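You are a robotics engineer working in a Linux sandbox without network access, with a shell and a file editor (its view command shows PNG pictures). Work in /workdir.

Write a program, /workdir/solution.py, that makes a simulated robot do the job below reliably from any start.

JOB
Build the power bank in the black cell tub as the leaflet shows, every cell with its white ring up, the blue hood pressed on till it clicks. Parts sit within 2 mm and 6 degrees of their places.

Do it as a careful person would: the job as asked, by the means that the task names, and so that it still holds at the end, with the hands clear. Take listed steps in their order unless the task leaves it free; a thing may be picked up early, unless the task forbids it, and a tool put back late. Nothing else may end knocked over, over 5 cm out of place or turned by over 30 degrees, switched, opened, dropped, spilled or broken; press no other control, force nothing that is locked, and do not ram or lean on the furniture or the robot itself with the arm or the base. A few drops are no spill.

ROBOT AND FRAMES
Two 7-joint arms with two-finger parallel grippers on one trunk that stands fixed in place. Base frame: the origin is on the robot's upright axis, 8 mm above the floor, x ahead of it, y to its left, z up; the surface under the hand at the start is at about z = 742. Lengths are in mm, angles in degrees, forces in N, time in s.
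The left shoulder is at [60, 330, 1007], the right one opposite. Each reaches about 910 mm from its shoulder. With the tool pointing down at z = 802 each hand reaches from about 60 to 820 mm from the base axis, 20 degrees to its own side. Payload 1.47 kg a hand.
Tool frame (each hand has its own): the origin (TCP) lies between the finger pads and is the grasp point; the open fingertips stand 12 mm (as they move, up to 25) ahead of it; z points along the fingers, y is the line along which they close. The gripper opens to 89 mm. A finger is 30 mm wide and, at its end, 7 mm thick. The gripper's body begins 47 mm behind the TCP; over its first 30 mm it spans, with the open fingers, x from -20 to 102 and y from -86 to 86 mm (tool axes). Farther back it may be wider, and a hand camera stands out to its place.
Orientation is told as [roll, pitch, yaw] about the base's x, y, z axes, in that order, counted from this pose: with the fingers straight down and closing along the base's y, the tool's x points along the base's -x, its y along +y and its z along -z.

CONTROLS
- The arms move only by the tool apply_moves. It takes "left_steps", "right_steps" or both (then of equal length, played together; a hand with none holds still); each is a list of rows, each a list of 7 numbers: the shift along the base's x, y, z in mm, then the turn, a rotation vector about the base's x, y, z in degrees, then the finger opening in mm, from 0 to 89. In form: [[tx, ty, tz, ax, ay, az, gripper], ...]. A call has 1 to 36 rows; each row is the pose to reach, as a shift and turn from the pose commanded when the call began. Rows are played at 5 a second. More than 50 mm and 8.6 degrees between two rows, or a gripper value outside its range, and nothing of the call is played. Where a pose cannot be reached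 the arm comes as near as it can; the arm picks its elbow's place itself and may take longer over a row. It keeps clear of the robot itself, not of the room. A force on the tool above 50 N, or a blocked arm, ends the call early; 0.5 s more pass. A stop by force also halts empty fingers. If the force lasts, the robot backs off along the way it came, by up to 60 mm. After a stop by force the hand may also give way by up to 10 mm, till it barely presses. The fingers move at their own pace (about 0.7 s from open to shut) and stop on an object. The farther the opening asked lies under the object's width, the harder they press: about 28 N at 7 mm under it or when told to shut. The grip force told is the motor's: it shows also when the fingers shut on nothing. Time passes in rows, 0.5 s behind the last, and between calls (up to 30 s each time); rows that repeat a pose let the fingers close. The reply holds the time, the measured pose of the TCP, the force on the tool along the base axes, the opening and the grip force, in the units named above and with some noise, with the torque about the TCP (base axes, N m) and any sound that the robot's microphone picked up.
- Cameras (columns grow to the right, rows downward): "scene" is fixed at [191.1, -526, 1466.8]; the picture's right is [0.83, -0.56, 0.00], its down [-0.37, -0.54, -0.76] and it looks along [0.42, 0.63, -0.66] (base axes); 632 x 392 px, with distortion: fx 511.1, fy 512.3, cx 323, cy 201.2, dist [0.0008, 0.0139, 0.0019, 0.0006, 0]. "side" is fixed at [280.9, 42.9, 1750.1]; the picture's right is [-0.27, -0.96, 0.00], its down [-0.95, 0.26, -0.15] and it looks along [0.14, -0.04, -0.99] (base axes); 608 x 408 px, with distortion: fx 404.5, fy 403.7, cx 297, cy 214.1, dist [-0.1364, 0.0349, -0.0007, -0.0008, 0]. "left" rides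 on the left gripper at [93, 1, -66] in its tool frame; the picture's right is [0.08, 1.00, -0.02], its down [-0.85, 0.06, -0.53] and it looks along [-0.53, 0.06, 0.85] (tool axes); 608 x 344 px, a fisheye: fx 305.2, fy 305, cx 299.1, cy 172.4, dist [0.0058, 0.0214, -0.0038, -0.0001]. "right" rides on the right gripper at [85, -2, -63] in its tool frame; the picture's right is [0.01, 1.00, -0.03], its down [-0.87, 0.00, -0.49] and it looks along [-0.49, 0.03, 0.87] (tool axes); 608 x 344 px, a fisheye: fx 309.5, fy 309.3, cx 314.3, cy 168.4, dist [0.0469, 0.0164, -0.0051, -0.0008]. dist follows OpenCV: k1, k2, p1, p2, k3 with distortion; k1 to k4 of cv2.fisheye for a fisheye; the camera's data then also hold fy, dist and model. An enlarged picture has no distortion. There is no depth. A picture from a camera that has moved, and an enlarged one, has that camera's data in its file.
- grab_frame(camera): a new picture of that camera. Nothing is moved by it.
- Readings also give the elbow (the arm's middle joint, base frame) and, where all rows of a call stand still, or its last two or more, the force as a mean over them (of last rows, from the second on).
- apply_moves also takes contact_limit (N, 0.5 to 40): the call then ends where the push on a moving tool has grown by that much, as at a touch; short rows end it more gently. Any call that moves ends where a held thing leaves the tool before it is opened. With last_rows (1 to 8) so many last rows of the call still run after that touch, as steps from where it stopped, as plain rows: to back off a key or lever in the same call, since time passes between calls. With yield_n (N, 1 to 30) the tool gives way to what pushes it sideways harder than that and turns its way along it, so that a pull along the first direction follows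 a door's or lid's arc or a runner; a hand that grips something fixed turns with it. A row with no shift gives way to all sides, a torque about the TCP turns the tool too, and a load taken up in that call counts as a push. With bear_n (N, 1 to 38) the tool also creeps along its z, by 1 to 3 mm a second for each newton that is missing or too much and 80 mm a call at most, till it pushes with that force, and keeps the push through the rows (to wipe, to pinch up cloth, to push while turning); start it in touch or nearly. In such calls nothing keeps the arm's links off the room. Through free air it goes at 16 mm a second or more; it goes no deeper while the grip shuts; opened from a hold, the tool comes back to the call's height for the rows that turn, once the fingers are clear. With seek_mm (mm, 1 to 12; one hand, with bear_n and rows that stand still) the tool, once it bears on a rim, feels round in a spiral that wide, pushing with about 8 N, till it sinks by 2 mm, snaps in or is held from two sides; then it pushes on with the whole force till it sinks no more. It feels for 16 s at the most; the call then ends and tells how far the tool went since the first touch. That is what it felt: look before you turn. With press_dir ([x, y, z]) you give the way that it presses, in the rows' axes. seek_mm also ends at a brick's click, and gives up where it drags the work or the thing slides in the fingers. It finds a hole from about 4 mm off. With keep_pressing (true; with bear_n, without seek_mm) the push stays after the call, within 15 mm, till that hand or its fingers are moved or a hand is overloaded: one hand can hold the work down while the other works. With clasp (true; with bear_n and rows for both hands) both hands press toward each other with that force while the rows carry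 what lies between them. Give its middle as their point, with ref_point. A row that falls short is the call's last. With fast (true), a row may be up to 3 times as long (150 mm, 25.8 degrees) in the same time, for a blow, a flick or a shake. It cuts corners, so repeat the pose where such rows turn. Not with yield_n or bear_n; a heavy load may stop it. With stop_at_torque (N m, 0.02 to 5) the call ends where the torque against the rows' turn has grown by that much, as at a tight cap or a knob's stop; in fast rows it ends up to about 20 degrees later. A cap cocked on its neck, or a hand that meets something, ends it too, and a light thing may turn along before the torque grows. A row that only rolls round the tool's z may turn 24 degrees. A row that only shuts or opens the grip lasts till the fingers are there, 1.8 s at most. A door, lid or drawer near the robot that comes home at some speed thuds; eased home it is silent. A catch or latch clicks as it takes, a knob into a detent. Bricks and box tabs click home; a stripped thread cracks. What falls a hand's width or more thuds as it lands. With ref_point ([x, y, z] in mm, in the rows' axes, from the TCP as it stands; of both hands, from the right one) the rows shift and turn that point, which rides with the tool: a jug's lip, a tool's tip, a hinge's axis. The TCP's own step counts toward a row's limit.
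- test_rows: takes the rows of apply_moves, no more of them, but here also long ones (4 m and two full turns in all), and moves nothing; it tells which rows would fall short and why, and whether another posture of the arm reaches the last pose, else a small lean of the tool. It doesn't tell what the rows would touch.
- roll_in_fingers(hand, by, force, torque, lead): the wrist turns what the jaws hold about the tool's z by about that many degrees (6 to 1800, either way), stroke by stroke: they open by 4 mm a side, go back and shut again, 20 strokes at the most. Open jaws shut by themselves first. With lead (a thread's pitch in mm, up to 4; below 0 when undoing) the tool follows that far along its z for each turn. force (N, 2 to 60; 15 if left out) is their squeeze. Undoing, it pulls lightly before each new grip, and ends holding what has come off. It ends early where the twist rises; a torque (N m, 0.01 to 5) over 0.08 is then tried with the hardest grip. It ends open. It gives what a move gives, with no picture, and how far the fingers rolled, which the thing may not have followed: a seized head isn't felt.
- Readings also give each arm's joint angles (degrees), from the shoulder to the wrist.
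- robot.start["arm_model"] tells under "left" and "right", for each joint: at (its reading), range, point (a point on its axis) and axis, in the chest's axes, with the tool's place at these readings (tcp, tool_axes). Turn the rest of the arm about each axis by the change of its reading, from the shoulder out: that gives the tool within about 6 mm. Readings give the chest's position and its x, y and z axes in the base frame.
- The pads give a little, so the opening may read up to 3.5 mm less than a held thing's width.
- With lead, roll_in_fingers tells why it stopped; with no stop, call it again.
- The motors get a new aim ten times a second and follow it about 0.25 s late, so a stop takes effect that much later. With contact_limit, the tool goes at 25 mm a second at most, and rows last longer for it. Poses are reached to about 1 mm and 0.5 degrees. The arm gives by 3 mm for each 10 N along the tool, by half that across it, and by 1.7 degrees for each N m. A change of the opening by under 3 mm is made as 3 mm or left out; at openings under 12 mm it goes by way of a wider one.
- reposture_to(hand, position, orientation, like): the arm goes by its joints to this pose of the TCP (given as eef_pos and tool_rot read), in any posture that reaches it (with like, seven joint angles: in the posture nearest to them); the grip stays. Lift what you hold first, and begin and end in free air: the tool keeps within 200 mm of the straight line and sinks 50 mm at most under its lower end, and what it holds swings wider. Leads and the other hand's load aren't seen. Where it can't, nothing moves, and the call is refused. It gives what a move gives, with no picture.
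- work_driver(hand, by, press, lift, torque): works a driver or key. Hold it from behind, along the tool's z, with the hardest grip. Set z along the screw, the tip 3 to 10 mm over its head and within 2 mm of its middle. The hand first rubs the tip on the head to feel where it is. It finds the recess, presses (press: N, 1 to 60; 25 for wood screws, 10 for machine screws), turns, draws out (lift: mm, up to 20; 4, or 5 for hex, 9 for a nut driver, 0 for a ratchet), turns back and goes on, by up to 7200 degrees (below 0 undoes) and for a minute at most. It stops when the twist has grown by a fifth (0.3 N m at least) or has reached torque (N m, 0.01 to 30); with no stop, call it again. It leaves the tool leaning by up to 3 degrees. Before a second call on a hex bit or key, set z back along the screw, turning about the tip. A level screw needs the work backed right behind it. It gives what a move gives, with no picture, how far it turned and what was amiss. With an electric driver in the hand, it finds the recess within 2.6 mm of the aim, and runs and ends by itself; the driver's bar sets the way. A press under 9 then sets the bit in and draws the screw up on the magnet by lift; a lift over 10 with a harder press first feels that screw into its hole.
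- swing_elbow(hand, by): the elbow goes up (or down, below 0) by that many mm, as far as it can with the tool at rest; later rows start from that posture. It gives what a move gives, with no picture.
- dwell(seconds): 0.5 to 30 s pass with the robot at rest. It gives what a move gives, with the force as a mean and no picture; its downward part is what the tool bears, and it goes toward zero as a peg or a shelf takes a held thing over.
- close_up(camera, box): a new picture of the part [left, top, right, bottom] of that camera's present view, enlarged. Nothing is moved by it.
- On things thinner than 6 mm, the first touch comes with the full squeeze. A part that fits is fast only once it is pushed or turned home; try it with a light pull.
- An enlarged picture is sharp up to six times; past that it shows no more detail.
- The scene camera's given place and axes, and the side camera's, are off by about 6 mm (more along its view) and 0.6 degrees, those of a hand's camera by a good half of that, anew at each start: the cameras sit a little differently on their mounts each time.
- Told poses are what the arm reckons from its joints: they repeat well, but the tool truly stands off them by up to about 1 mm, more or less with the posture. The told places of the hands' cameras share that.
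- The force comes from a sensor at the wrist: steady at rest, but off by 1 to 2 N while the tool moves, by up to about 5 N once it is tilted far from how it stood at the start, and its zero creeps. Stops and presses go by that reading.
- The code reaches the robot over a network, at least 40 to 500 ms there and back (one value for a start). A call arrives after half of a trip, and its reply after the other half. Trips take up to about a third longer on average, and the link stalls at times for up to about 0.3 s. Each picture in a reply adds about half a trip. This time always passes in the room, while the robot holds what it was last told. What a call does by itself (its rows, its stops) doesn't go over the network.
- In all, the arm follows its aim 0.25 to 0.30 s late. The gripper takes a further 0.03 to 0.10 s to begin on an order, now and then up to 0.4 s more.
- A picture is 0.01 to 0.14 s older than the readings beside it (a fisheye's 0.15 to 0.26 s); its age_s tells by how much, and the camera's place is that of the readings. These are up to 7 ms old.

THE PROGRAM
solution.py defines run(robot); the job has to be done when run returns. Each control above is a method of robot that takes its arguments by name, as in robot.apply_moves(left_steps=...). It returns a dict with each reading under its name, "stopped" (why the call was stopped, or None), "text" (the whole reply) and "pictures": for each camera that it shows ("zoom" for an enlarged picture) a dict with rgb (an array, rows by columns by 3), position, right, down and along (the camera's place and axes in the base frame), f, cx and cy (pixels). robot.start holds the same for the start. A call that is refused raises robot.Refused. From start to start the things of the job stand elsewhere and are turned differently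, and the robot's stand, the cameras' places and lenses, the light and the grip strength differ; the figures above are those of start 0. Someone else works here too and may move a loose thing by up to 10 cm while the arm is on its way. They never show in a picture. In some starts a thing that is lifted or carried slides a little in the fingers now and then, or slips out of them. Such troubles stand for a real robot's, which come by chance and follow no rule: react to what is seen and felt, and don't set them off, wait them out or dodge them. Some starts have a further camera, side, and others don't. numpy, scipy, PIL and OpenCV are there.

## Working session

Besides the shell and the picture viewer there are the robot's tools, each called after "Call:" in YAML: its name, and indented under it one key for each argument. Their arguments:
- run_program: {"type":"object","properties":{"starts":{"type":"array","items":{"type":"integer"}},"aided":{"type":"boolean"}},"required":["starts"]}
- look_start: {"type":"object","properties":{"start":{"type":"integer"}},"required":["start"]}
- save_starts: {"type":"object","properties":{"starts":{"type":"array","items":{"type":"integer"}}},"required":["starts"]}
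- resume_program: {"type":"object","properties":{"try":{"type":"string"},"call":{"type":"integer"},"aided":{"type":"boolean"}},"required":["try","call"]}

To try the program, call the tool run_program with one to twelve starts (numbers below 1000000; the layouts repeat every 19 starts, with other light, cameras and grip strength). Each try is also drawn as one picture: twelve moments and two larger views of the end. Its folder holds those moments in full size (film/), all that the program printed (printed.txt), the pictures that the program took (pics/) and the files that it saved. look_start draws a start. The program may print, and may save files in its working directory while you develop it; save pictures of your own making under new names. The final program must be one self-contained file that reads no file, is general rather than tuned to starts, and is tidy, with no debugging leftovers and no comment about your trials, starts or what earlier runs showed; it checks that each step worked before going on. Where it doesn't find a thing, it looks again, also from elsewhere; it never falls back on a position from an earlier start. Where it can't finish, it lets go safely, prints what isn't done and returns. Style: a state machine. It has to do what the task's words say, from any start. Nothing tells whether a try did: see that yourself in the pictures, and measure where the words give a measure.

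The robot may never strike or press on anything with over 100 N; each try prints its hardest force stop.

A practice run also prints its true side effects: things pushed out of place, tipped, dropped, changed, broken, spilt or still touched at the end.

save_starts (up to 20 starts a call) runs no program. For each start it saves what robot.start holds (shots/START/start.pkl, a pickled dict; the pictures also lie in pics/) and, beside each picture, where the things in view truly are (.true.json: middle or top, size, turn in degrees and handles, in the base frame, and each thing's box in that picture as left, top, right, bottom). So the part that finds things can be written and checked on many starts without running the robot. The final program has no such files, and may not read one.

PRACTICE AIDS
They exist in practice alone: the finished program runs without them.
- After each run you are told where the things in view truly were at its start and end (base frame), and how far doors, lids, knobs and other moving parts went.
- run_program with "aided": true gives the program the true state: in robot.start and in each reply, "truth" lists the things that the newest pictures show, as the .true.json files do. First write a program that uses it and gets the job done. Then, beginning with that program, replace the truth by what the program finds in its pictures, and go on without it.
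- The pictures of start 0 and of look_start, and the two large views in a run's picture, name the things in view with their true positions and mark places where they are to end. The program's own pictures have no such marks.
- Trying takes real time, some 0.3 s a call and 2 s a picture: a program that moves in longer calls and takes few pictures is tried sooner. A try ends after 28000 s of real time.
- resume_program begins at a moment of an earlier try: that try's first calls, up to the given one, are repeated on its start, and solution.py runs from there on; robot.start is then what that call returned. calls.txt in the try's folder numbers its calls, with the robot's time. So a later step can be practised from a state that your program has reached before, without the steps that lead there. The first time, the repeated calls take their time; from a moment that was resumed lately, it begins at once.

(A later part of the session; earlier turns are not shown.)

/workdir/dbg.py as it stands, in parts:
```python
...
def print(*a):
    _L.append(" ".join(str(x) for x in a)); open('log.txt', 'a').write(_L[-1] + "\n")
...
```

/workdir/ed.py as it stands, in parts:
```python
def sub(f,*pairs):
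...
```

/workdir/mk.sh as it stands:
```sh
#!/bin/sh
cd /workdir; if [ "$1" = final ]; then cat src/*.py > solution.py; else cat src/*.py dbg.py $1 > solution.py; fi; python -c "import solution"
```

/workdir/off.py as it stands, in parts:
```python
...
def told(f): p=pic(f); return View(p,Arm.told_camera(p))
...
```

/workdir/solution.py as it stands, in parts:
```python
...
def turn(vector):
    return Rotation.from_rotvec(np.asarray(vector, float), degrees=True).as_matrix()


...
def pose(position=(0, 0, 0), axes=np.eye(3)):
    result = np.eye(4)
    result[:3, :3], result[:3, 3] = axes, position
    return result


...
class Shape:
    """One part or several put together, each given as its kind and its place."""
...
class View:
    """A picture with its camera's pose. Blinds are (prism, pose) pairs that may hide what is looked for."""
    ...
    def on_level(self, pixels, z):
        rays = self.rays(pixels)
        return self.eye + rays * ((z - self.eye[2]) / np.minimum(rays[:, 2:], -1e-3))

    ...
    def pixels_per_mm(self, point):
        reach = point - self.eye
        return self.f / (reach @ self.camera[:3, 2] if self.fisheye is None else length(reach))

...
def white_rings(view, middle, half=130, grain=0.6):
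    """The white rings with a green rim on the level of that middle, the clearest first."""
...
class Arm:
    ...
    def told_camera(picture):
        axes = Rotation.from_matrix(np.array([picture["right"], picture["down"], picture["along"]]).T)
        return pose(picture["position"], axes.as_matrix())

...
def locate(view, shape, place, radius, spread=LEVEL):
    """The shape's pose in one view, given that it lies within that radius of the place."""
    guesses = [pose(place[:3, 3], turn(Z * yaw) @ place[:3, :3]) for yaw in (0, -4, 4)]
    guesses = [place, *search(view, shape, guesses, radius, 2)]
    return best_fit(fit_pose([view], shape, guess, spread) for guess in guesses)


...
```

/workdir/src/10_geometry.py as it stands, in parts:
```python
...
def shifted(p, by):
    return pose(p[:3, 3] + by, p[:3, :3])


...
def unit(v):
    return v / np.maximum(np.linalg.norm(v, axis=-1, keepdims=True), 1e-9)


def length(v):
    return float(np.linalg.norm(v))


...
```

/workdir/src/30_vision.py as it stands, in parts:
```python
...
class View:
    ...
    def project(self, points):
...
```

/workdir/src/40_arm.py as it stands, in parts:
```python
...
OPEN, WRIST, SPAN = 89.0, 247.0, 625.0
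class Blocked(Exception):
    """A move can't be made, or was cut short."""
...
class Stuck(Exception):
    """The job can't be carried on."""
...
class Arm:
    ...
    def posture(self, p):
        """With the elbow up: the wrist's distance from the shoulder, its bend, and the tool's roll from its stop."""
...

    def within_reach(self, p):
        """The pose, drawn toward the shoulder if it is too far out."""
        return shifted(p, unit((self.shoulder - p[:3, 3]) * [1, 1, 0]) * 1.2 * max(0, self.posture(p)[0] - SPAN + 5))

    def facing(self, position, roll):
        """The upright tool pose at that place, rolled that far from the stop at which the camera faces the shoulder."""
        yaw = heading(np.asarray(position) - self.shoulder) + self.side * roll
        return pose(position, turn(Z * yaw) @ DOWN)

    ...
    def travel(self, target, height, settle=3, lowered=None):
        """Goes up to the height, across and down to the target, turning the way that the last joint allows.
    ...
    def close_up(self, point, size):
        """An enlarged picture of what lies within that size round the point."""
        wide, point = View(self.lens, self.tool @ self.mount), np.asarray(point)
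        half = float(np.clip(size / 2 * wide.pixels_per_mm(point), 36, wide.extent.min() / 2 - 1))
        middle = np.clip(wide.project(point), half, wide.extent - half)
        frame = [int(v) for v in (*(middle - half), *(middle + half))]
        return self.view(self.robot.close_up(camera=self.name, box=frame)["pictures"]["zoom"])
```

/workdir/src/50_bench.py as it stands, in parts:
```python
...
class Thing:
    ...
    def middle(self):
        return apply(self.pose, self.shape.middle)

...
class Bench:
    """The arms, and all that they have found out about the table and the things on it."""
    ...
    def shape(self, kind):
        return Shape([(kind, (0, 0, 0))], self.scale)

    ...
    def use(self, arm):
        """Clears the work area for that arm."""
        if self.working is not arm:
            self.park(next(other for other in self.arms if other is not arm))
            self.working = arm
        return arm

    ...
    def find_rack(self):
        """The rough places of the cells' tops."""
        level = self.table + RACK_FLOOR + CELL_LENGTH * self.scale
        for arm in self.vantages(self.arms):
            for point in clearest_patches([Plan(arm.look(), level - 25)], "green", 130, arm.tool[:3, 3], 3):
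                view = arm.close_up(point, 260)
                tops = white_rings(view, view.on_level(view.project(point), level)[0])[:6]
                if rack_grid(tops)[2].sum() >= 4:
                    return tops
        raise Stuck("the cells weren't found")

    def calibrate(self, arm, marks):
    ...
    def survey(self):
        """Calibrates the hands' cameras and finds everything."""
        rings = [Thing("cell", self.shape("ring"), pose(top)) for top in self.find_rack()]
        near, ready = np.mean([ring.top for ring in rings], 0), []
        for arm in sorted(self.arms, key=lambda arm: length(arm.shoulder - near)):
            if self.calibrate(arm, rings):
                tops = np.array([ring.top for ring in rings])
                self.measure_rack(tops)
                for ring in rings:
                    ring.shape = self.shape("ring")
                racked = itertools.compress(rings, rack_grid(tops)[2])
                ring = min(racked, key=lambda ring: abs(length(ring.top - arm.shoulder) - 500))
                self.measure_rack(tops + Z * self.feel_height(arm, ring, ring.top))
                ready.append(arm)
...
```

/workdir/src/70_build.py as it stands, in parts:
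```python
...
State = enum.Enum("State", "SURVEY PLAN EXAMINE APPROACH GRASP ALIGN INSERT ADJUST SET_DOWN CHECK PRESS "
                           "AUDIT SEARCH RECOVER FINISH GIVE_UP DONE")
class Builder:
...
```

View /workdir/m118.png

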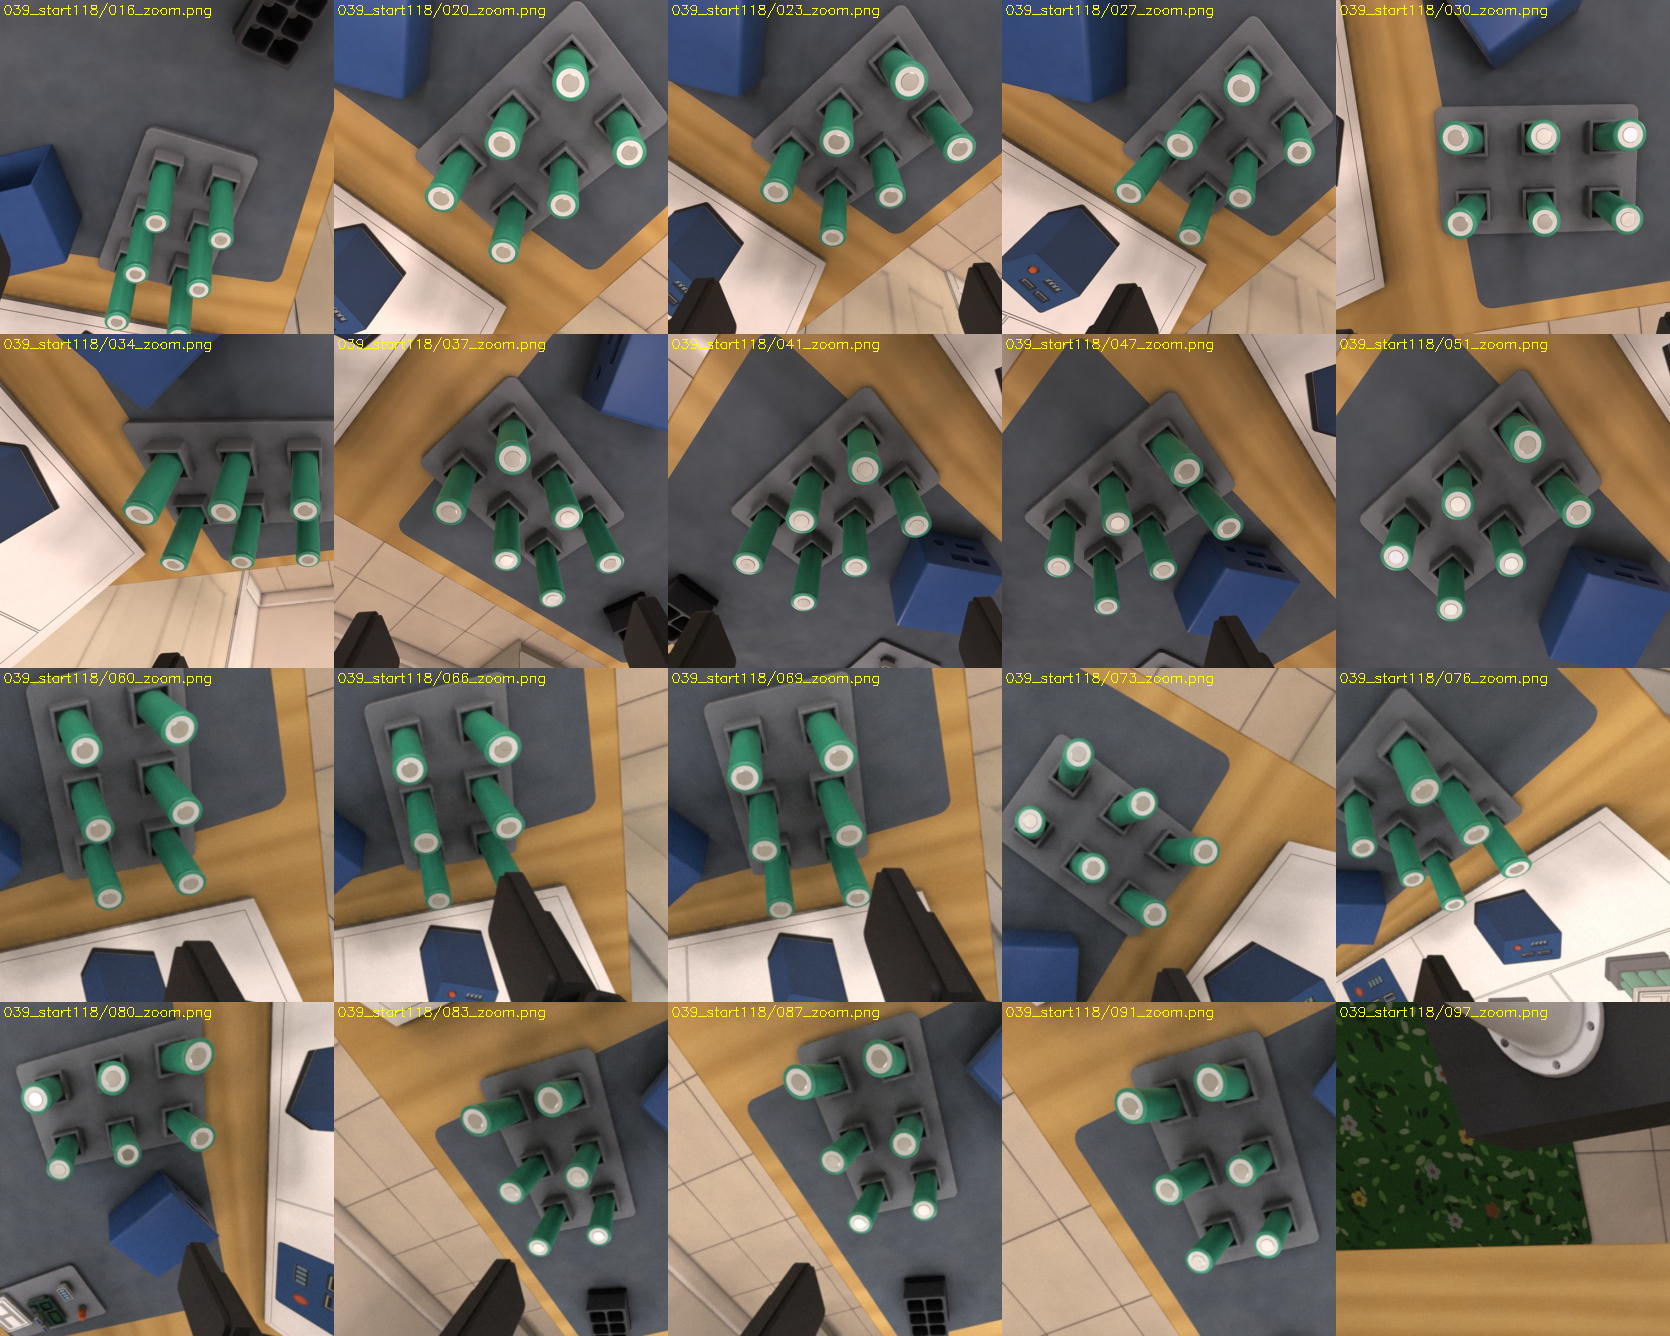

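Call:
save_starts:
  starts: [118]

```text
shots/118: start.pkl, pics/000_scene.true.json, pics/000_right.true.json, pics/000_left.true.json, pics/000_side.true.json
```

```bash
cd /workdir && cat > t_cal.py <<'EOF'
import sys, json, glob, pickle, cv2, numpy as np
import solution as S
np.set_printoptions(suppress=True, precision=1, linewidth=200)
def load(f):
    p = json.load(open(f[:-4] + '.json')); p['rgb'] = cv2.imread(f)[..., ::-1]; return p
def view(f):
    p = load(f); return S.View(p, S.Arm.told_camera(p))
run = sys.argv[1]
fs = sorted(glob.glob(f'runs/{run}/pics/*_zoom.png'), key=lambda f: int(f.split('/')[-1].split('_')[0]))
level = 742 + 6 + 65
v = view(fs[0])
tops = S.white_rings(v, v.on_level(v.extent / 2, level)[0])[:6]
print(tops)
ring = S.Shape([('ring', (0, 0, 0))], 1.0)
for f in fs[1:19]:
    v = view(f); out = []
    for t in tops:
        fit = S.locate(v, ring, S.pose(t), 16, (9, 9, 9, .1, .1, 5))
        out.append('%.2f %s' % (fit.score, None if fit.pose is None else (fit.pose[:3, 3] - t).round()))
    print(f[-12:], *out, sep=' | ')
EOF
python t_cal.py 039_start118
```

```text
[[637.8  52.2 813. ]
 [650.4 103.8 813. ]
 [688.8  39.6 813. ]
 [701.4  90.6 813. ]]
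020_zoom.png | 1.00 [-24.   3.  23.] | 1.00 [-24.  -0.  21.] | 1.00 [-27.   3.  22.] | 1.00 [-27.   1.  20.]
023_zoom.png | 0.16 [11.  2.  0.] | 0.18 [ 7. -8.  1.] | 1.00 [-28.   3.  25.] | 0.30 [13.  3.  1.]
027_zoom.png | 1.00 [-24.   2.  25.] | 1.00 [-24.  -1.  24.] | 1.00 [-27.   3.  24.] | 1.00 [-26.   0.  22.]
030_zoom.png | 0.14 [11.  6.  0.] | 0.21 [  5. -15.   0.] | 0.18 [20.  9.  1.] | 0.21 [8. 2. 1.]
034_zoom.png | 0.29 [10.  1. -1.] | 0.57 [19. 16.  4.] | 0.24 [35. 22. -9.] | 0.24 [ 9.  0. -6.]
037_zoom.png | 1.00 [ 18. -11.  23.] | 1.00 [ 17. -13.  22.] | 1.00 [ 16. -11.  25.] | 1.00 [ 15. -13.  23.]
041_zoom.png | 0.28 [ 1. 20.  1.] | 0.27 [ 8. -6.  1.] | 0.24 [15.  9.  1.] | 0.22 [ 9. -5.  1.]
047_zoom.png | 0.29 [17.  6.  2.] | 0.22 [14. -4.  2.] | 0.24 [11. 14.  1.] | 0.17 [  2. -13.   0.]
051_zoom.png | 0.17 [12. -1.  1.] | 0.17 [11. -6.  0.] | 0.19 [  1. -12.   1.] | 0.17 [  1. -15.   1.]
060_zoom.png | 1.00 [-26.  -3.  15.] | 1.00 [-26.  -7.  15.] | 1.00 [-28.  -2.  13.] | 1.00 [-29.  -6.  13.]
066_zoom.png | 1.00 [-26.  -2.  16.] | 1.00 [-27.  -7.  16.] | 1.00 [-30.  -2.  15.] | 1.00 [-30.  -5.  15.]
069_zoom.png | 1.00 [-26.  -2.  16.] | 1.00 [-27.  -7.  16.] | 1.00 [-30.  -2.  15.] | 1.00 [-30.  -6.  14.]
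073_zoom.png | 0.17 [16.  3.  0.] | 0.16 [  5. -10.  -0.] | 0.21 [10.  4.  0.] | 0.31 [17.  3. -4.]
076_zoom.png | 0.29 [-15.   8.  -2.] | 0.17 [-15.   5.   1.] | 0.33 [-22.  11.  -4.] | 0.28 [2. 4. 1.]
080_zoom.png | 0.27 [-12.  -7.   2.] | 0.16 [ 6. -9.  0.] | 0.16 [  0. -13.   1.] | 0.12 [2. 2. 1.]
083_zoom.png | 1.00 [ 23. -12.  15.] | 1.00 [ 23. -15.  13.] | 0.22 [-12.   3.  -0.] | 0.19 [  2. -21.   1.]
087_zoom.png | 0.26 [  4. -12.  -0.] | 0.20 [-5. -7.  2.] | 0.19 [-13.   7.   1.] | 0.18 [  2. -14.   1.]
091_zoom.png | 0.22 [-8.  3.  1.] | 0.22 [-7. -9.  1.] | 0.15 [ 5. -5.  1.] | 0.19 [  3. -13.   0.]
```

```bash
cd /workdir && cp -r src old/src_039 && cat ed.py && python - <<'EOF'
from ed import sub
sub('50', '''        """The rough places of the cells' tops."""
''', '''        """The rough middle of the cells' tops."""
''', '''                    return tops
        raise Stuck("the cells weren't found")
''', '''                    return tops.mean(0)
        raise Stuck("the cells weren't found")

    def find_rings(self, arm, middle):
        """The rough places of the cells' tops, which lie on the level where two views of them agree."""
        over, sights = arm.facing(middle + 190 * Z, 60), []
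        for aside in (-50, 50):
            target = arm.within_reach(shifted(over, aside * unit(np.cross(Z, middle - arm.shoulder))), spare=30)
            self.use(arm).travel(target, self.high)
            view = arm.close_up(middle, 260)
            sights.append((view, view.project(white_rings(view, middle)[:6])))
        if min(len(pixels) for _, pixels in sights) < 3:
            raise Blocked("the cells' rings can't be made out")

        def mismatch(z):
            one, other = (view.on_level(pixels, z) for view, pixels in sights)
            return np.minimum(np.linalg.norm(one[:, None] - other, axis=2).min(1), 5).sum()

        level = min(middle[2] + np.arange(-40, 41), key=mismatch)
        return max((view.on_level(pixels, level) for view, pixels in sights), key=len)
''', '''        rings = [Thing("cell", self.shape("ring"), pose(top)) for top in self.find_rack()]
        near, ready = np.mean([ring.top for ring in rings], 0), []
        for arm in sorted(self.arms, key=lambda arm: length(arm.shoulder - near)):
''', '''        near, ready = self.find_rack(), []
        arms = sorted(self.arms, key=lambda arm: length(arm.shoulder - near))
        rings = [Thing("cell", self.shape("ring"), pose(top)) for top in self.find_rings(arms[0], near)]
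        for arm in arms:
''')
sub('40', '''    def within_reach(self, p):
        """The pose, drawn toward the shoulder if it is too far out."""
        return shifted(p, unit((self.shoulder - p[:3, 3]) * [1, 1, 0]) * 1.2 * max(0, self.posture(p)[0] - SPAN + 5))
''', '''    def within_reach(self, p, spare=5):
        """The pose, drawn toward the shoulder if it is too far out."""
        excess = max(0, self.posture(p)[0] - SPAN + spare)
        return shifted(p, unit((self.shoulder - p[:3, 3]) * [1, 1, 0]) * 1.2 * excess)
''')
EOF
cat > t_only_survey.py <<'EOF'


_fr = Bench.find_rings
def _fr2(self, arm, middle):
    t = _fr(self, arm, middle)
    c = np.array([x['centre'] for x in _T if x['name'].endswith('cell')]).reshape(-1, 3)
    d = [(p - c[np.linalg.norm((c - p)[:, :2], axis=1).argmin()]) for p in t] if len(c) else [np.zeros(3)]
    print('Setback: rings', arm.name, len(t), 'first', middle.round(), 'est-true', (np.median(d, 0) - [0, 0, 32]).round(1)); return t
Bench.find_rings = _fr2
_cal = Bench.calibrate
def _cal2(self, arm, marks):
    global least_squares
    ls, keep = least_squares, []
    def spy(*a, **k):
        r = ls(*a, **k); keep.append(r); return r
    least_squares = spy
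    try: ok = _cal(self, arm, marks)
    finally: least_squares = ls
    e = np.linalg.norm(keep[-1].fun[6:].reshape(-1, 2), axis=1)
    print('Setback: cal', arm.name, ok, len(marks), 'agree', (e < .8).sum(), 'of', len(e)); return ok
Bench.calibrate = _cal2
def _stop(self):
    print('surveyed scale %.3f table %.1f' % (self.bench.scale, self.bench.table)); return State.DONE
Builder.plan = _stop
EOF
./mk.sh t_only_survey.py; awk 'length>120' src/*.py
```

```text
def sub(f,*pairs):
    import glob
    f=glob.glob(f'/workdir/src/{f}*.py')[0] if f[0].isdigit() else '/workdir/'+f
    s=open(f).read()
    for a,b in zip(pairs[::2],pairs[1::2]):
        if isinstance(a,tuple):
            i=s.index(a[0]); j=s.index(a[1],i+1) if a[1] else len(s); s=s[:i]+b+s[j:]
        else:
            assert a in s,(f,a); s=s.replace(a,b)
    open(f,'w').write(s)
```

Call:
run_program:
  starts: [118,99,116,114,107,108]
  aided: true

```text
start 118: the program ran to its end; ended at 165 s after 127 calls; force stops 0; side effects: none; picture: runs/041_start118/film.png
truly, at the start (base frame, mm): black cell tub middle [467.0, 130.0, 774.0], turned 158.0 degrees; green round cell middle [625.0, 99.0, 798.0], turned 140.0 degrees; green round cell middle [613.0, 51.0, 798.0], turned -107.0 degrees; green round cell middle [672.0, 87.0, 798.0], turned -163.0 degrees; green round cell middle [660.0, 39.0, 798.0], turned 33.0 degrees; green round cell middle [720.0, 75.0, 798.0], turned -162.0 degrees; green round cell middle [708.0, 27.0, 798.0], turned -32.0 degrees; white contact frame middle [403.0, -127.0, 769.0], turned 92.0 degrees; power board middle [459.0, -148.0, 777.0], turned 85.0 degrees; charge gauge middle [507.0, -118.0, 775.0], turned -91.0 degrees; orange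 push button middle [506.0, -166.0, 777.0], turned 65.0 degrees; blue hood middle [654.0, -63.0, 784.0], turned 110.0 degrees; grey board rest middle [452.0, -140.0, 765.0], turned -91.0 degrees; grey cell rack middle [666.0, 63.0, 769.0], turned -104.0 degrees
truly, at the end (base frame, mm): black cell tub middle [467.0, 130.0, 774.0], turned 158.0 degrees; green round cell middle [625.0, 99.0, 798.0], turned 140.0 degrees; green round cell middle [613.0, 51.0, 798.0], turned -107.0 degrees; green round cell middle [672.0, 87.0, 798.0], turned -163.0 degrees; green round cell middle [660.0, 39.0, 798.0], turned 33.0 degrees; green round cell middle [720.0, 75.0, 798.0], turned -162.0 degrees; green round cell middle [708.0, 27.0, 798.0], turned -32.0 degrees; white contact frame middle [403.0, -127.0, 769.0], turned 92.0 degrees; power board middle [459.0, -148.0, 777.0], turned 85.0 degrees; charge gauge middle [507.0, -118.0, 775.0], turned -91.0 degrees; orange push button middle [506.0, -166.0, 777.0], turned 65.0 degrees; blue hood middle [654.0, -63.0, 784.0], turned 110.0 degrees; grey board rest middle [452.0, -140.0, 765.0], turned -91.0 degrees; grey cell rack middle [666.0, 63.0, 769.0], turned -104.0 degrees
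Setback: rings left 6 first [684.  63. 813.] est-true [0.3 3.3 8. ]
Setback: cal left True 6 agree 54 of 54
Setback: cal right True 6 agree 52 of 52
surveyed scale 1.019 table 759.5

start 99: the program ran to its end; ended at 144 s after 118 calls; force stops 0; side effects: none; picture: runs/041_start99/film.png
truly, at the start (base frame, mm): black cell tub middle [467.0, 130.0, 774.0], turned 158.0 degrees; green round cell middle [625.0, 99.0, 798.0], turned 140.0 degrees; green round cell middle [613.0, 51.0, 798.0], turned -107.0 degrees; green round cell middle [672.0, 87.0, 798.0], turned -163.0 degrees; green round cell middle [660.0, 39.0, 798.0], turned 33.0 degrees; green round cell middle [720.0, 75.0, 798.0], turned -162.0 degrees; green round cell middle [708.0, 27.0, 798.0], turned -32.0 degrees; white contact frame middle [403.0, -127.0, 769.0], turned 92.0 degrees; power board middle [459.0, -148.0, 777.0], turned 85.0 degrees; charge gauge middle [507.0, -118.0, 775.0], turned -91.0 degrees; orange push button middle [506.0, -166.0, 777.0], turned 65.0 degrees; blue hood middle [654.0, -63.0, 784.0], turned 110.0 degrees; grey board rest middle [452.0, -140.0, 765.0], turned -91.0 degrees
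truly, at the end (base frame, mm): black cell tub middle [467.0, 130.0, 774.0], turned 158.0 degrees; green round cell middle [625.0, 99.0, 798.0], turned 140.0 degrees; green round cell middle [613.0, 51.0, 798.0], turned -107.0 degrees; green round cell middle [672.0, 87.0, 798.0], turned -163.0 degrees; green round cell middle [660.0, 39.0, 798.0], turned 33.0 degrees; green round cell middle [720.0, 75.0, 798.0], turned -162.0 degrees; green round cell middle [708.0, 27.0, 798.0], turned -32.0 degrees; white contact frame middle [403.0, -127.0, 769.0], turned 92.0 degrees; power board middle [459.0, -148.0, 777.0], turned 85.0 degrees; charge gauge middle [507.0, -118.0, 775.0], turned -91.0 degrees; orange push button middle [506.0, -166.0, 777.0], turned 65.0 degrees; blue hood middle [654.0, -63.0, 784.0], turned 110.0 degrees; grey board rest middle [452.0, -140.0, 765.0], turned -91.0 degrees; grey cell rack middle [666.0, 63.0, 769.0], turned -104.0 degrees
Setback: rings left 6 first [686.  63. 813.] est-true [-2.9 -0.3  3. ]
Setback: cal left True 6 agree 54 of 54
Setback: cal right True 6 agree 52 of 52
surveyed scale 1.019 table 759.2

start 116: the program ran to its end; ended at 133 s after 103 calls; force stops 0; side effects: none; picture: runs/041_start116/film.png
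truly, at the start (base frame, mm): black cell tub middle [254.0, 133.0, 771.0], turned 54.0 degrees; green round cell middle [393.0, 144.0, 794.0], turned 27.0 degrees; green round cell middle [414.0, 103.0, 794.0], turned -86.0 degrees; green round cell middle [434.0, 165.0, 794.0], turned -124.0 degrees; green round cell middle [455.0, 124.0, 794.0], turned 16.0 degrees; green round cell middle [476.0, 186.0, 794.0], turned 144.0 degrees; green round cell middle [497.0, 145.0, 794.0], turned 19.0 degrees; white contact frame middle [302.0, -85.0, 768.0], turned 98.0 degrees; power board middle [368.0, -108.0, 776.0], turned -91.0 degrees; charge gauge middle [423.0, -85.0, 774.0], turned -91.0 degrees; orange push button middle [422.0, -136.0, 777.0], turned -70.0 degrees; blue hood middle [524.0, -54.0, 780.0], turned 103.0 degrees; grey board rest middle [362.0, -108.0, 764.0], turned -91.0 degrees; leaflet middle [770.0, -15.0, 884.0], turned -94.0 degrees; grey cell rack middle [445.0, 145.0, 767.0], turned -63.0 degrees
truly, at the end (base frame, mm): black cell tub middle [254.0, 133.0, 771.0], turned 54.0 degrees; green round cell middle [393.0, 144.0, 794.0], turned 27.0 degrees; green round cell middle [414.0, 103.0, 794.0], turned -86.0 degrees; green round cell middle [434.0, 165.0, 794.0], turned -124.0 degrees; green round cell middle [455.0, 124.0, 794.0], turned 16.0 degrees; green round cell middle [476.0, 186.0, 794.0], turned 144.0 degrees; green round cell middle [497.0, 145.0, 794.0], turned 19.0 degrees; white contact frame middle [302.0, -85.0, 768.0], turned 98.0 degrees; power board middle [368.0, -108.0, 776.0], turned -91.0 degrees; charge gauge middle [423.0, -85.0, 774.0], turned -91.0 degrees; orange push button middle [422.0, -136.0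, 777.0], turned -70.0 degrees; blue hood middle [524.0, -54.0, 780.0], turned 103.0 degrees; grey board rest middle [362.0, -108.0, 764.0], turned -91.0 degrees; grey cell rack middle [445.0, 145.0, 767.0], turned -63.0 degrees; leaflet middle [770.0, -15.0, 884.0], turned -94.0 degrees
Setback: rings left 6 first [448. 153. 813.] est-true [-2.   3.6 -3. ]
Setback: cal left True 6 agree 42 of 53
Setback: cal right True 6 agree 54 of 54
surveyed scale 0.958 table 757.0

start 114: the program ran to its end; ended at 133 s after 124 calls; force stops 0; side effects: none; picture: runs/041_start114/film.png
truly, at the start (base frame, mm): black cell tub middle [608.0, 87.0, 757.0], turned 49.0 degrees; green round cell middle [342.0, 144.0, 781.0], turned -13.0 degrees; green round cell middle [341.0, 95.0, 781.0], turned -177.0 degrees; green round cell middle [391.0, 143.0, 781.0], turned 111.0 degrees; green round cell middle [390.0, 94.0, 781.0], turned 145.0 degrees; green round cell middle [439.0, 142.0, 781.0], turned -88.0 degrees; green round cell middle [439.0, 93.0, 781.0], turned 118.0 degrees; white contact frame middle [344.0, -8.0, 753.0], turned 93.0 degrees; power board middle [416.0, -35.0, 761.0], turned -97.0 degrees; charge gauge middle [471.0, -18.0, 759.0], turned -97.0 degrees; orange push button middle [465.0, -67.0, 762.0], turned 152.0 degrees; blue hood middle [572.0, -183.0, 767.0], turned 43.0 degrees; grey board rest middle [410.0, -34.0, 749.0], turned -97.0 degrees; grey cell rack middle [390.0, 119.0, 752.0], turned -91.0 degrees
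truly, at the end (base frame, mm): black cell tub middle [608.0, 87.0, 757.0], turned 49.0 degrees; green round cell middle [342.0, 144.0, 781.0], turned -13.0 degrees; green round cell middle [341.0, 95.0, 781.0], turned -177.0 degrees; green round cell middle [391.0, 143.0, 781.0], turned 111.0 degrees; green round cell middle [390.0, 94.0, 781.0], turned 145.0 degrees; green round cell middle [439.0, 142.0, 781.0], turned -88.0 degrees; green round cell middle [439.0, 93.0, 781.0], turned 118.0 degrees; white contact frame middle [344.0, -8.0, 753.0], turned 93.0 degrees; power board middle [416.0, -35.0, 761.0], turned -97.0 degrees; charge gauge middle [471.0, -18.0, 759.0], turned -97.0 degrees; orange push button middle [465.0, -67.0, 762.0], turned 152.0 degrees; blue hood middle [572.0, -183.0, 767.0], turned 43.0 degrees; grey cell rack middle [390.0, 119.0, 752.0], turned -91.0 degrees; grey board rest middle [410.0, -34.0, 749.0], turned -97.0 degrees
Setback: rings left 6 first [389. 119. 813.] est-true [-1.   0.4 -1. ]
Setback: cal left True 6 agree 54 of 54
Setback: cal right True 6 agree 54 of 54
surveyed scale 1.015 table 742.7

start 107: the program ran to its end; ended at 135 s after 122 calls; force stops 0; side effects: none; picture: runs/041_start107/film.png
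truly, at the start (base frame, mm): black cell tub middle [533.0, 137.0, 757.0], turned -150.0 degrees; green round cell middle [359.0, 47.0, 779.0], turned 25.0 degrees; green round cell middle [380.0, 8.0, 779.0], turned -9.0 degrees; green round cell middle [398.0, 68.0, 779.0], turned 168.0 degrees; green round cell middle [419.0, 29.0, 779.0], turned 108.0 degrees; green round cell middle [436.0, 90.0, 779.0], turned 32.0 degrees; green round cell middle [458.0, 51.0, 779.0], turned -44.0 degrees; white contact frame middle [357.0, -101.0, 754.0], turned 74.0 degrees; power board middle [415.0, -127.0, 763.0], turned -113.0 degrees; charge gauge middle [469.0, -124.0, 761.0], turned -113.0 degrees; orange push button middle [450.0, -169.0, 763.0], turned -102.0 degrees; blue hood middle [663.0, 176.0, 766.0], turned 41.0 degrees; grey board rest middle [409.0, -125.0, 750.0], turned -113.0 degrees; grey cell rack middle [408.0, 49.0, 753.0], turned -61.0 degrees
truly, at the end (base frame, mm): black cell tub middle [533.0, 137.0, 757.0], turned -150.0 degrees; green round cell middle [359.0, 47.0, 779.0], turned 25.0 degrees; green round cell middle [380.0, 8.0, 779.0], turned -9.0 degrees; green round cell middle [398.0, 68.0, 779.0], turned 168.0 degrees; green round cell middle [419.0, 29.0, 779.0], turned 108.0 degrees; green round cell middle [436.0, 90.0, 779.0], turned 32.0 degrees; green round cell middle [458.0, 51.0, 779.0], turned -44.0 degrees; white contact frame middle [357.0, -101.0, 754.0], turned 74.0 degrees; power board middle [415.0, -127.0, 763.0], turned -113.0 degrees; charge gauge middle [469.0, -124.0, 761.0], turned -113.0 degrees; orange push button middle [450.0, -169.0, 763.0], turned -102.0 degrees; blue hood middle [663.0, 176.0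, 766.0], turned 41.0 degrees; grey cell rack middle [408.0, 49.0, 753.0], turned -61.0 degrees; grey board rest middle [409.0, -125.0, 750.0], turned -113.0 degrees
Setback: rings left 6 first [407.  48. 813.] est-true [ 2.1 -0.3 -7. ]
Setback: cal left True 6 agree 54 of 54
Setback: cal right True 6 agree 54 of 54
surveyed scale 0.926 table 742.7

start 108: the program ran to its end; ended at 135 s after 110 calls; force stops 0; side effects: none; picture: runs/041_start108/film.png
truly, at the start (base frame, mm): black cell tub middle [375.0, 46.0, 774.0], turned 134.0 degrees; green round cell middle [458.0, 243.0, 796.0], turned -86.0 degrees; green round cell middle [455.0, 199.0, 796.0], turned 27.0 degrees; green round cell middle [503.0, 240.0, 796.0], turned 13.0 degrees; green round cell middle [499.0, 195.0, 796.0], turned 128.0 degrees; green round cell middle [548.0, 237.0, 796.0], turned 178.0 degrees; green round cell middle [544.0, 192.0, 796.0], turned 167.0 degrees; white contact frame middle [323.0, -160.0, 770.0], turned 122.0 degrees; power board middle [374.0, -110.0, 779.0], turned 73.0 degrees; charge gauge middle [398.0, -64.0, 777.0], turned -56.0 degrees; orange push button middle [426.0, -105.0, 779.0], turned -8.0 degrees; blue hood middle [287.0, 155.0, 782.0], turned 71.0 degrees; grey board rest middle [361.0, -117.0, 767.0], turned -56.0 degrees; grey cell rack middle [501.0, 218.0, 769.0], turned -94.0 degrees
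truly, at the end (base frame, mm): black cell tub middle [375.0, 46.0, 774.0], turned 134.0 degrees; green round cell middle [458.0, 243.0, 796.0], turned -86.0 degrees; green round cell middle [455.0, 199.0, 796.0], turned 27.0 degrees; green round cell middle [503.0, 240.0, 796.0], turned 13.0 degrees; green round cell middle [500.0, 195.0, 796.0], turned 128.0 degrees; green round cell middle [548.0, 237.0, 796.0], turned 178.0 degrees; green round cell middle [544.0, 192.0, 796.0], turned 167.0 degrees; white contact frame middle [323.0, -160.0, 770.0], turned 122.0 degrees; power board middle [374.0, -110.0, 779.0], turned 73.0 degrees; charge gauge middle [398.0, -64.0, 777.0], turned -56.0 degrees; orange push button middle [426.0, -105.0, 779.0], turned -8.0 degrees; blue hood middle [287.0, 155.0, 782.0], turned 71.0 degrees; grey board rest middle [361.0, -117.0, 767.0], turned -56.0 degrees; leaflet middle [747.0, 74.0, 900.0], turned -97.0 degrees; grey cell rack middle [501.0, 218.0, 769.0], turned -94.0 degrees
Setback: rings left 6 first [508. 224. 813.] est-true [-0.1  3.4 -4. ]
Setback: cal left True 6 agree 54 of 54
Setback: cal right True 6 agree 54 of 54
surveyed scale 0.935 table 759.2
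```

```bash
cd /workdir && cat > t_cal2.py <<'EOF'
import sys, json, glob, pickle, cv2, numpy as np
import solution as S
from scipy.optimize import least_squares
np.set_printoptions(suppress=True, precision=2, linewidth=200)
def load(f):
    p = json.load(open(f[:-4] + '.json')); p['rgb'] = cv2.imread(f)[..., ::-1]; return p
def view(f):
    p = load(f); return S.View(p, S.Arm.told_camera(p))
run = sys.argv[1]; level = float(sys.argv[2]); a, b = int(sys.argv[3]), int(sys.argv[4])
fs = sorted(glob.glob(f'runs/{run}/pics/*_zoom.png'), key=lambda f: int(f.split('/')[-1].split('_')[0]))
v = view(fs[a])
tops = S.white_rings(v, v.on_level(v.extent / 2, level)[0])[:6]
ring = S.Shape([('ring', (0, 0, 0))], 1.0); sg = []
for f in fs[a:b]:
    v = view(f); v.told = v.camera; v.name = f[-12:]
    for i, t in enumerate(tops):
        fit = S.locate(v, ring, S.pose(t), 16, (9, 9, 9, .1, .1, 5))
        if fit.score > .7: sg.append((v, i, v.project(fit.pose[:3, 3])))
mid = tops.mean(0)
def misses(x):
    g = [x[:3] / 40, x[3:6] / 2.5]
    for v, i, p in sg:
        v.camera = v.told @ S.pose(x[:3], S.turn(x[3:6])); g.append((v.project(x[6:].reshape(-1, 3)[i]) - p) / v.pixels_per_mm(mid))
    return np.concatenate(g)
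s = least_squares(misses, np.r_[np.zeros(6), tops.ravel()], loss='soft_l1', f_scale=.3)
s = least_squares(misses, s.x, loss='cauchy', f_scale=.5)
e = s.fun[6:].reshape(-1, 2); print(s.x[:6])
for v in dict.fromkeys(x[0] for x in sg):
    m = np.array([x[0] is v for x in sg]); print(v.name, v.told[:3, 3], m.sum(), e[m].mean(0), np.linalg.norm(e[m], axis=1))
EOF
python t_cal2.py 041_start116 825 3 12; sed -n 10,62p runs/041_start116/calls.txt | tr '\n' ';'; grep -n SHORT runs/041_start116/log.txt
```

```text
[-4.1   4.55 -3.18  0.56  0.2  -0.63]
019_zoom.png [ 370.8   93.1 1081.9] 6 [-0.67 -0.14] [0.68 0.62 0.65 0.71 0.79 0.7 ]
023_zoom.png [370.2  92.5 991.7] 6 [0.42 0.18] [0.46 0.54 0.58 0.41 0.35 0.41]
026_zoom.png [ 345.5  129.6 1001.7] 6 [ 0.1  -0.01] [0.14 0.11 0.25 0.12 0.17 0.06]
030_zoom.png [ 443.   129.5 1040.4] 6 [-0.43 -0.15] [0.39 0.4  0.68 0.38 0.65 0.26]
033_zoom.png [406.7  -0.8 978.3] 5 [ 1.06 -0.14] [1.34 1.31 1.07 0.92 0.72]
037_zoom.png [499.1  75.6 990.7] 6 [-0.26  0.23] [0.35 0.44 0.64 0.34 0.47 0.23]
040_zoom.png [515.  204.3 991.8] 6 [-0.35 -0.09] [0.51 0.38 0.26 0.36 0.32 0.39]
044_zoom.png [ 488.8  240.9 1001.6] 6 [ 0.1  -0.02] [0.06 0.15 0.25 0.13 0.11 0.09]
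050_zoom.png [ 515.4  204.5 1081. ] 6 [0.44 1.46] [1.79 1.48 1.32 1.48 1.23 1.87]
10 20.5 s close_up;11 20.8 s test_rows;12 23.1 s apply_moves;13 23.2 s close_up;14 23.5 s test_rows;15 25.6 s apply_moves;16 25.7 s close_up;17 26.1 s test_rows;18 28.4 s apply_moves;19 28.5 s close_up;20 29.0 s test_rows;21 31.0 s apply_moves;22 31.2 s close_up;23 31.6 s test_rows;24 34.9 s apply_moves;25 35.0 s close_up;26 35.4 s test_rows;27 38.2 s apply_moves;28 38.4 s close_up;29 38.8 s test_rows;30 42.5 s apply_moves;31 42.6 s close_up;32 43.0 s test_rows;33 47.2 s apply_moves;34 47.4 s close_up;35 47.9 s test_rows;36 50.0 s apply_moves;37 50.1 s close_up;38 51.2 s apply_moves;39 52.5 s swing_elbow;40 52.6 s test_rows;41 54.9 s apply_moves;42 55.0 s close_up;43 55.8 s test_rows;44 59.1 s apply_moves;45 59.2 s close_up;46 61.2 s apply_moves;47 65.0 s apply_moves;48 66.1 s dwell;49 67.2 s apply_moves;50 67.3 s test_rows;51 71.6 s apply_moves;52 71.8 s test_rows;53 77.9 s apply_moves;54 78.0 s close_up;55 78.4 s test_rows;56 80.7 s apply_moves;57 80.8 s close_up;58 81.2 s test_rows;59 83.3 s apply_moves;60 83.5 s close_up;61 83.8 s test_rows;62 87.1 s apply_moves;
```

```bash
cd /workdir && python - <<'EOF'
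from ed import sub
sub('50', 'reshape(-1, 2), axis=1) < 0.8', 'reshape(-1, 2), axis=1) < 2')
EOF
cat lg2.sh; awk '/EXAMINE hood/{f=1} f' runs/038_start100/log.txt | grep -v '^     mv\|hyp' | cut -c1-190 | head -90
```

```text
#!/bin/sh
# lg2.sh run pattern before after [nth]
n=$(grep -n "$2" runs/$1/log.txt | sed -n "${5:-1}p" | cut -d: -f1)
sed -n "$((n>$3 ? n-$3 : 1)),$((n+$4))p" runs/$1/log.txt | grep -v "^CHOOSE\|^PLAN" | sed 's/  */ /g; s/; the commanded pose now lies.*//; s/ cpu=.*//; s/\[ /[/g; s/ \]/]/g; s/stopped in row/STOP/; s/(the readings.*//' | cut -c1-${W:-150}
EXAMINE hood right t=620 cpu=50 [31. 22. -0.]
   v88 exa 0.81 447
   v89 exa 0.81 447
  EXAMINED [592.71  58.55 768.1 ] axis [-0.14 -0.99 -0.  ] true-est [ 0.3  0.5 -0.1] tilt 90
PLAN hood left t=643 cpu=55 [-133.  -27.  149.]
   right w70  final False [589.  31. 779.] lean [45. -6.] yaw -98 strain 0.1 [561.   5. 809.] lean [-23. -39.] yaw -30 strain 0.0
APPROACH hood right t=627 cpu=62 [ 15. -61. -50.]
   v90 loc 0.71 248 [-0.39  0.49 -0.17] [-0.01  0.01 -0.25]
   v91 loc 0.94 177 [-0.54  0.2  -0.02] [-0.    0.03  0.04]
   joint 0.83 [597.25  96.82 767.57] axis [-0.14 -0.99  0.  ] yaw 171.93
Setback: the hood lies another way round
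PLAN hood right t=673 cpu=63 [15. 33. 12.]
   left w70  final False [596.  87. 779.] lean [-45.   6.] yaw 82 strain 0.0 [555.  86. 809.] lean [-45.   0.] yaw -90 strain 0.0
APPROACH hood left t=660 cpu=69 [-152.   74.  129.]
   v92 loc 0.18 174 [-9.91 18.09  0.22] [0.   0.   0.69]
Setback: the hood isn't where it was
AUDIT hood left t=697 cpu=69 [-47.  63.  63.]
  done [0, 1, 2, 3, 4, 5, 6, 7, 8, 9] lost ['hood']
SEARCH hood left t=705 cpu=70 [28. 29. 16.]
   v93 rec hood[531.  83.] 0.99 168
  done [0, 1, 2, 3, 4, 5, 6, 7, 8, 9] lost []
PLAN hood left t=713 cpu=72 [ 7. -4. 24.]
EXAMINE hood left t=713 cpu=72 [ 7. -4. 24.]
   v94 exa 0.88 426
   v95 exa 0.88 426
  EXAMINED [540.84  83.33 768.03] axis [-0.13 -0.99 -0.  ] true-est [ 0.2 -0.3 -0. ] tilt 90
PLAN hood left t=727 cpu=77 [17. 26. 19.]
   left w70  final False [537.  56. 779.] lean [45. -6.] yaw -98 strain 0.2 [560.  84. 809.] lean [-39.  23.] yaw -120 strain 0.0
APPROACH hood left t=727 cpu=83 [17. 26. 19.]
   v96 loc 0.74 237 [-0.   -0.43  0.4 ] [0.02 0.01 0.08]
   v97 loc 0.98 176 [ 0.17 -0.   -0.4 ] [-0.02  0.01 -0.03]
   joint 0.88 [545.98 120.44 768.62] axis [-0.13 -0.99  0.  ] yaw -7.62
Setback: the hood lies another way round
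PLAN hood left t=749 cpu=83 [ 59.  49. -20.]
   left w70  final False [544. 107. 782.] lean [-30.   4.] yaw -98 strain 0.0 [555.  88. 806.] lean [-60.   0.] yaw 90 strain 0.2
APPROACH hood left t=749 cpu=89 [ 59.  49. -20.]
   v98 loc 0.50 272 [-0.01  0.18  0.1 ] [0.01 0.03 0.04]
   v99 loc 0.59 271 [ 0.4  -0.12 -0.36] [ 0.01 -0.    0.16]
   joint 0.54 [536.    44.99 767.96] axis [ 0.13  0.99 -0.  ] yaw -7.55
Setback: the hood lies another way round
PLAN hood left t=762 cpu=90 [20. 22. -6.]
   left w70  final False [537.  55. 779.] lean [45. -6.] yaw -98 strain 0.2 [555.  86. 809.] lean [-45.   0.] yaw -90 strain 0.0
APPROACH hood left t=762 cpu=96 [20. 22. -6.]
   v100 loc 0.82 215 [-0.17  0.32  0.51] [ 0.03  0.02 -0.04]
   v101 loc 0.97 177 [-0.21  0.25 -0.37] [-0.02  0.   -0.02]
   joint 0.91 [545.67 120.67 768.14] axis [-0.13 -0.99 -0.  ] yaw -7.61
GRASP hood left t=777 cpu=96 [ 58.  49. -18.]
SET_DOWN hood left t=785 cpu=96 [ 57.  49. -19.]
  CARRY 0.2s 33 33 34 32 34 29 30 27 30 29 30 28 31 31
   v102 hold 0.95 164 [ 0.22 -0.18 -0.27] [-0.36 -0.2   0.15]
  hold [0.2 0.1 0.2] [-0.2 -0.4  0. ] tilt 1 true-est [-0.2 -1.3 -0.1] tilt 0
PLAN hood left t=799 cpu=97 [ 8. 22.  6.]
EXAMINE hood left t=799 cpu=97 [ 8. 22.  6.]
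   v103 exa 0.90 535
   v104 exa 0.90 535
  EXAMINED [554.86  75.01 780.82] axis [-0. -0.  1.] true-est [ 0.1 -0.   1.2] tilt 0
PLAN hood left t=813 cpu=101 [15. 23. 20.]
   right w70  final True [555.  75. 813.] lean [ 0. -0.] yaw 90 strain 0.0 [ 563. -117.  824.] lean [-0.  0.] yaw -93 strain 0.0
APPROACH hood right t=686 cpu=102 [-25. -37. -26.]
   v105 loc 0.87 280 [-0.54 -0.32  0.55] [-0.02  0.01 -0.23]
   v106 loc 0.86 274 [ 0.12 -0.36  0.33] [-0.04  0.01 -0.06]
   joint 0.86 [554.34  74.65 743.29] axis [0. 0. 1.] yaw -0.57
GRASP hood right t=833 cpu=102 [13. 47. 38.]
ALIGN hood right t=841 cpu=102 [13. 47. 39.]
  CARRY 0.6s 27 27 27 27 27 27 27 27 27 43 103 115 115 115 115 115 115 115 115 115 115 115 115 115 115
   v107 loc 0.65 745 [-0.41 -0.5   0.11] [ 0.01  0.01 -1.  ]
   v108 loc 0.86 206 [-0.01  0.97  0.3 ] [-0.02  0.    0.74]
   joint 0.65 [ 562.8  -117.97  741.89] axis [ 0. -0.  1.] yaw 175.69
   v109 hold 0.60 253 [-0.04  0.97 -0.38] [ 0.51 -0.21  0.06]
  hold [ 0.6 -0.2  0.4] [-0.2  0.5 -0.1] tilt 1 true-est [ 0.1 -0.9  0.1] tilt 0
INSERT hood right t=855 cpu=103 [-18.  24.  46.]
CHECK hood right t=875 cpu=104 [-16.  29.  44.]
   v110 loc 0.94 268 [-0.33 -0.21  0.59] [ 0.11  0.01 -0.1 ]
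   v111 loc 0.90 278 [0.37 0.05 0.02] [ 0.04 -0.01  0.01]
   joint 0.92 [ 562.73 -117.28  753.05] axis [ 0. -0.  1.] yaw 175.58
RESULT hood [-0.15 -0.19  0.77] [-0.1 -0.  -0.1]
PRESS hood right t=880 cpu=104 [-23.  22.  46.]
PLAN hood right t=895 cpu=104 [-16.  25.  45.]
FINISH hood right t=895 cpu=104 [-16.  25.  45.]
The power bank is built.
```

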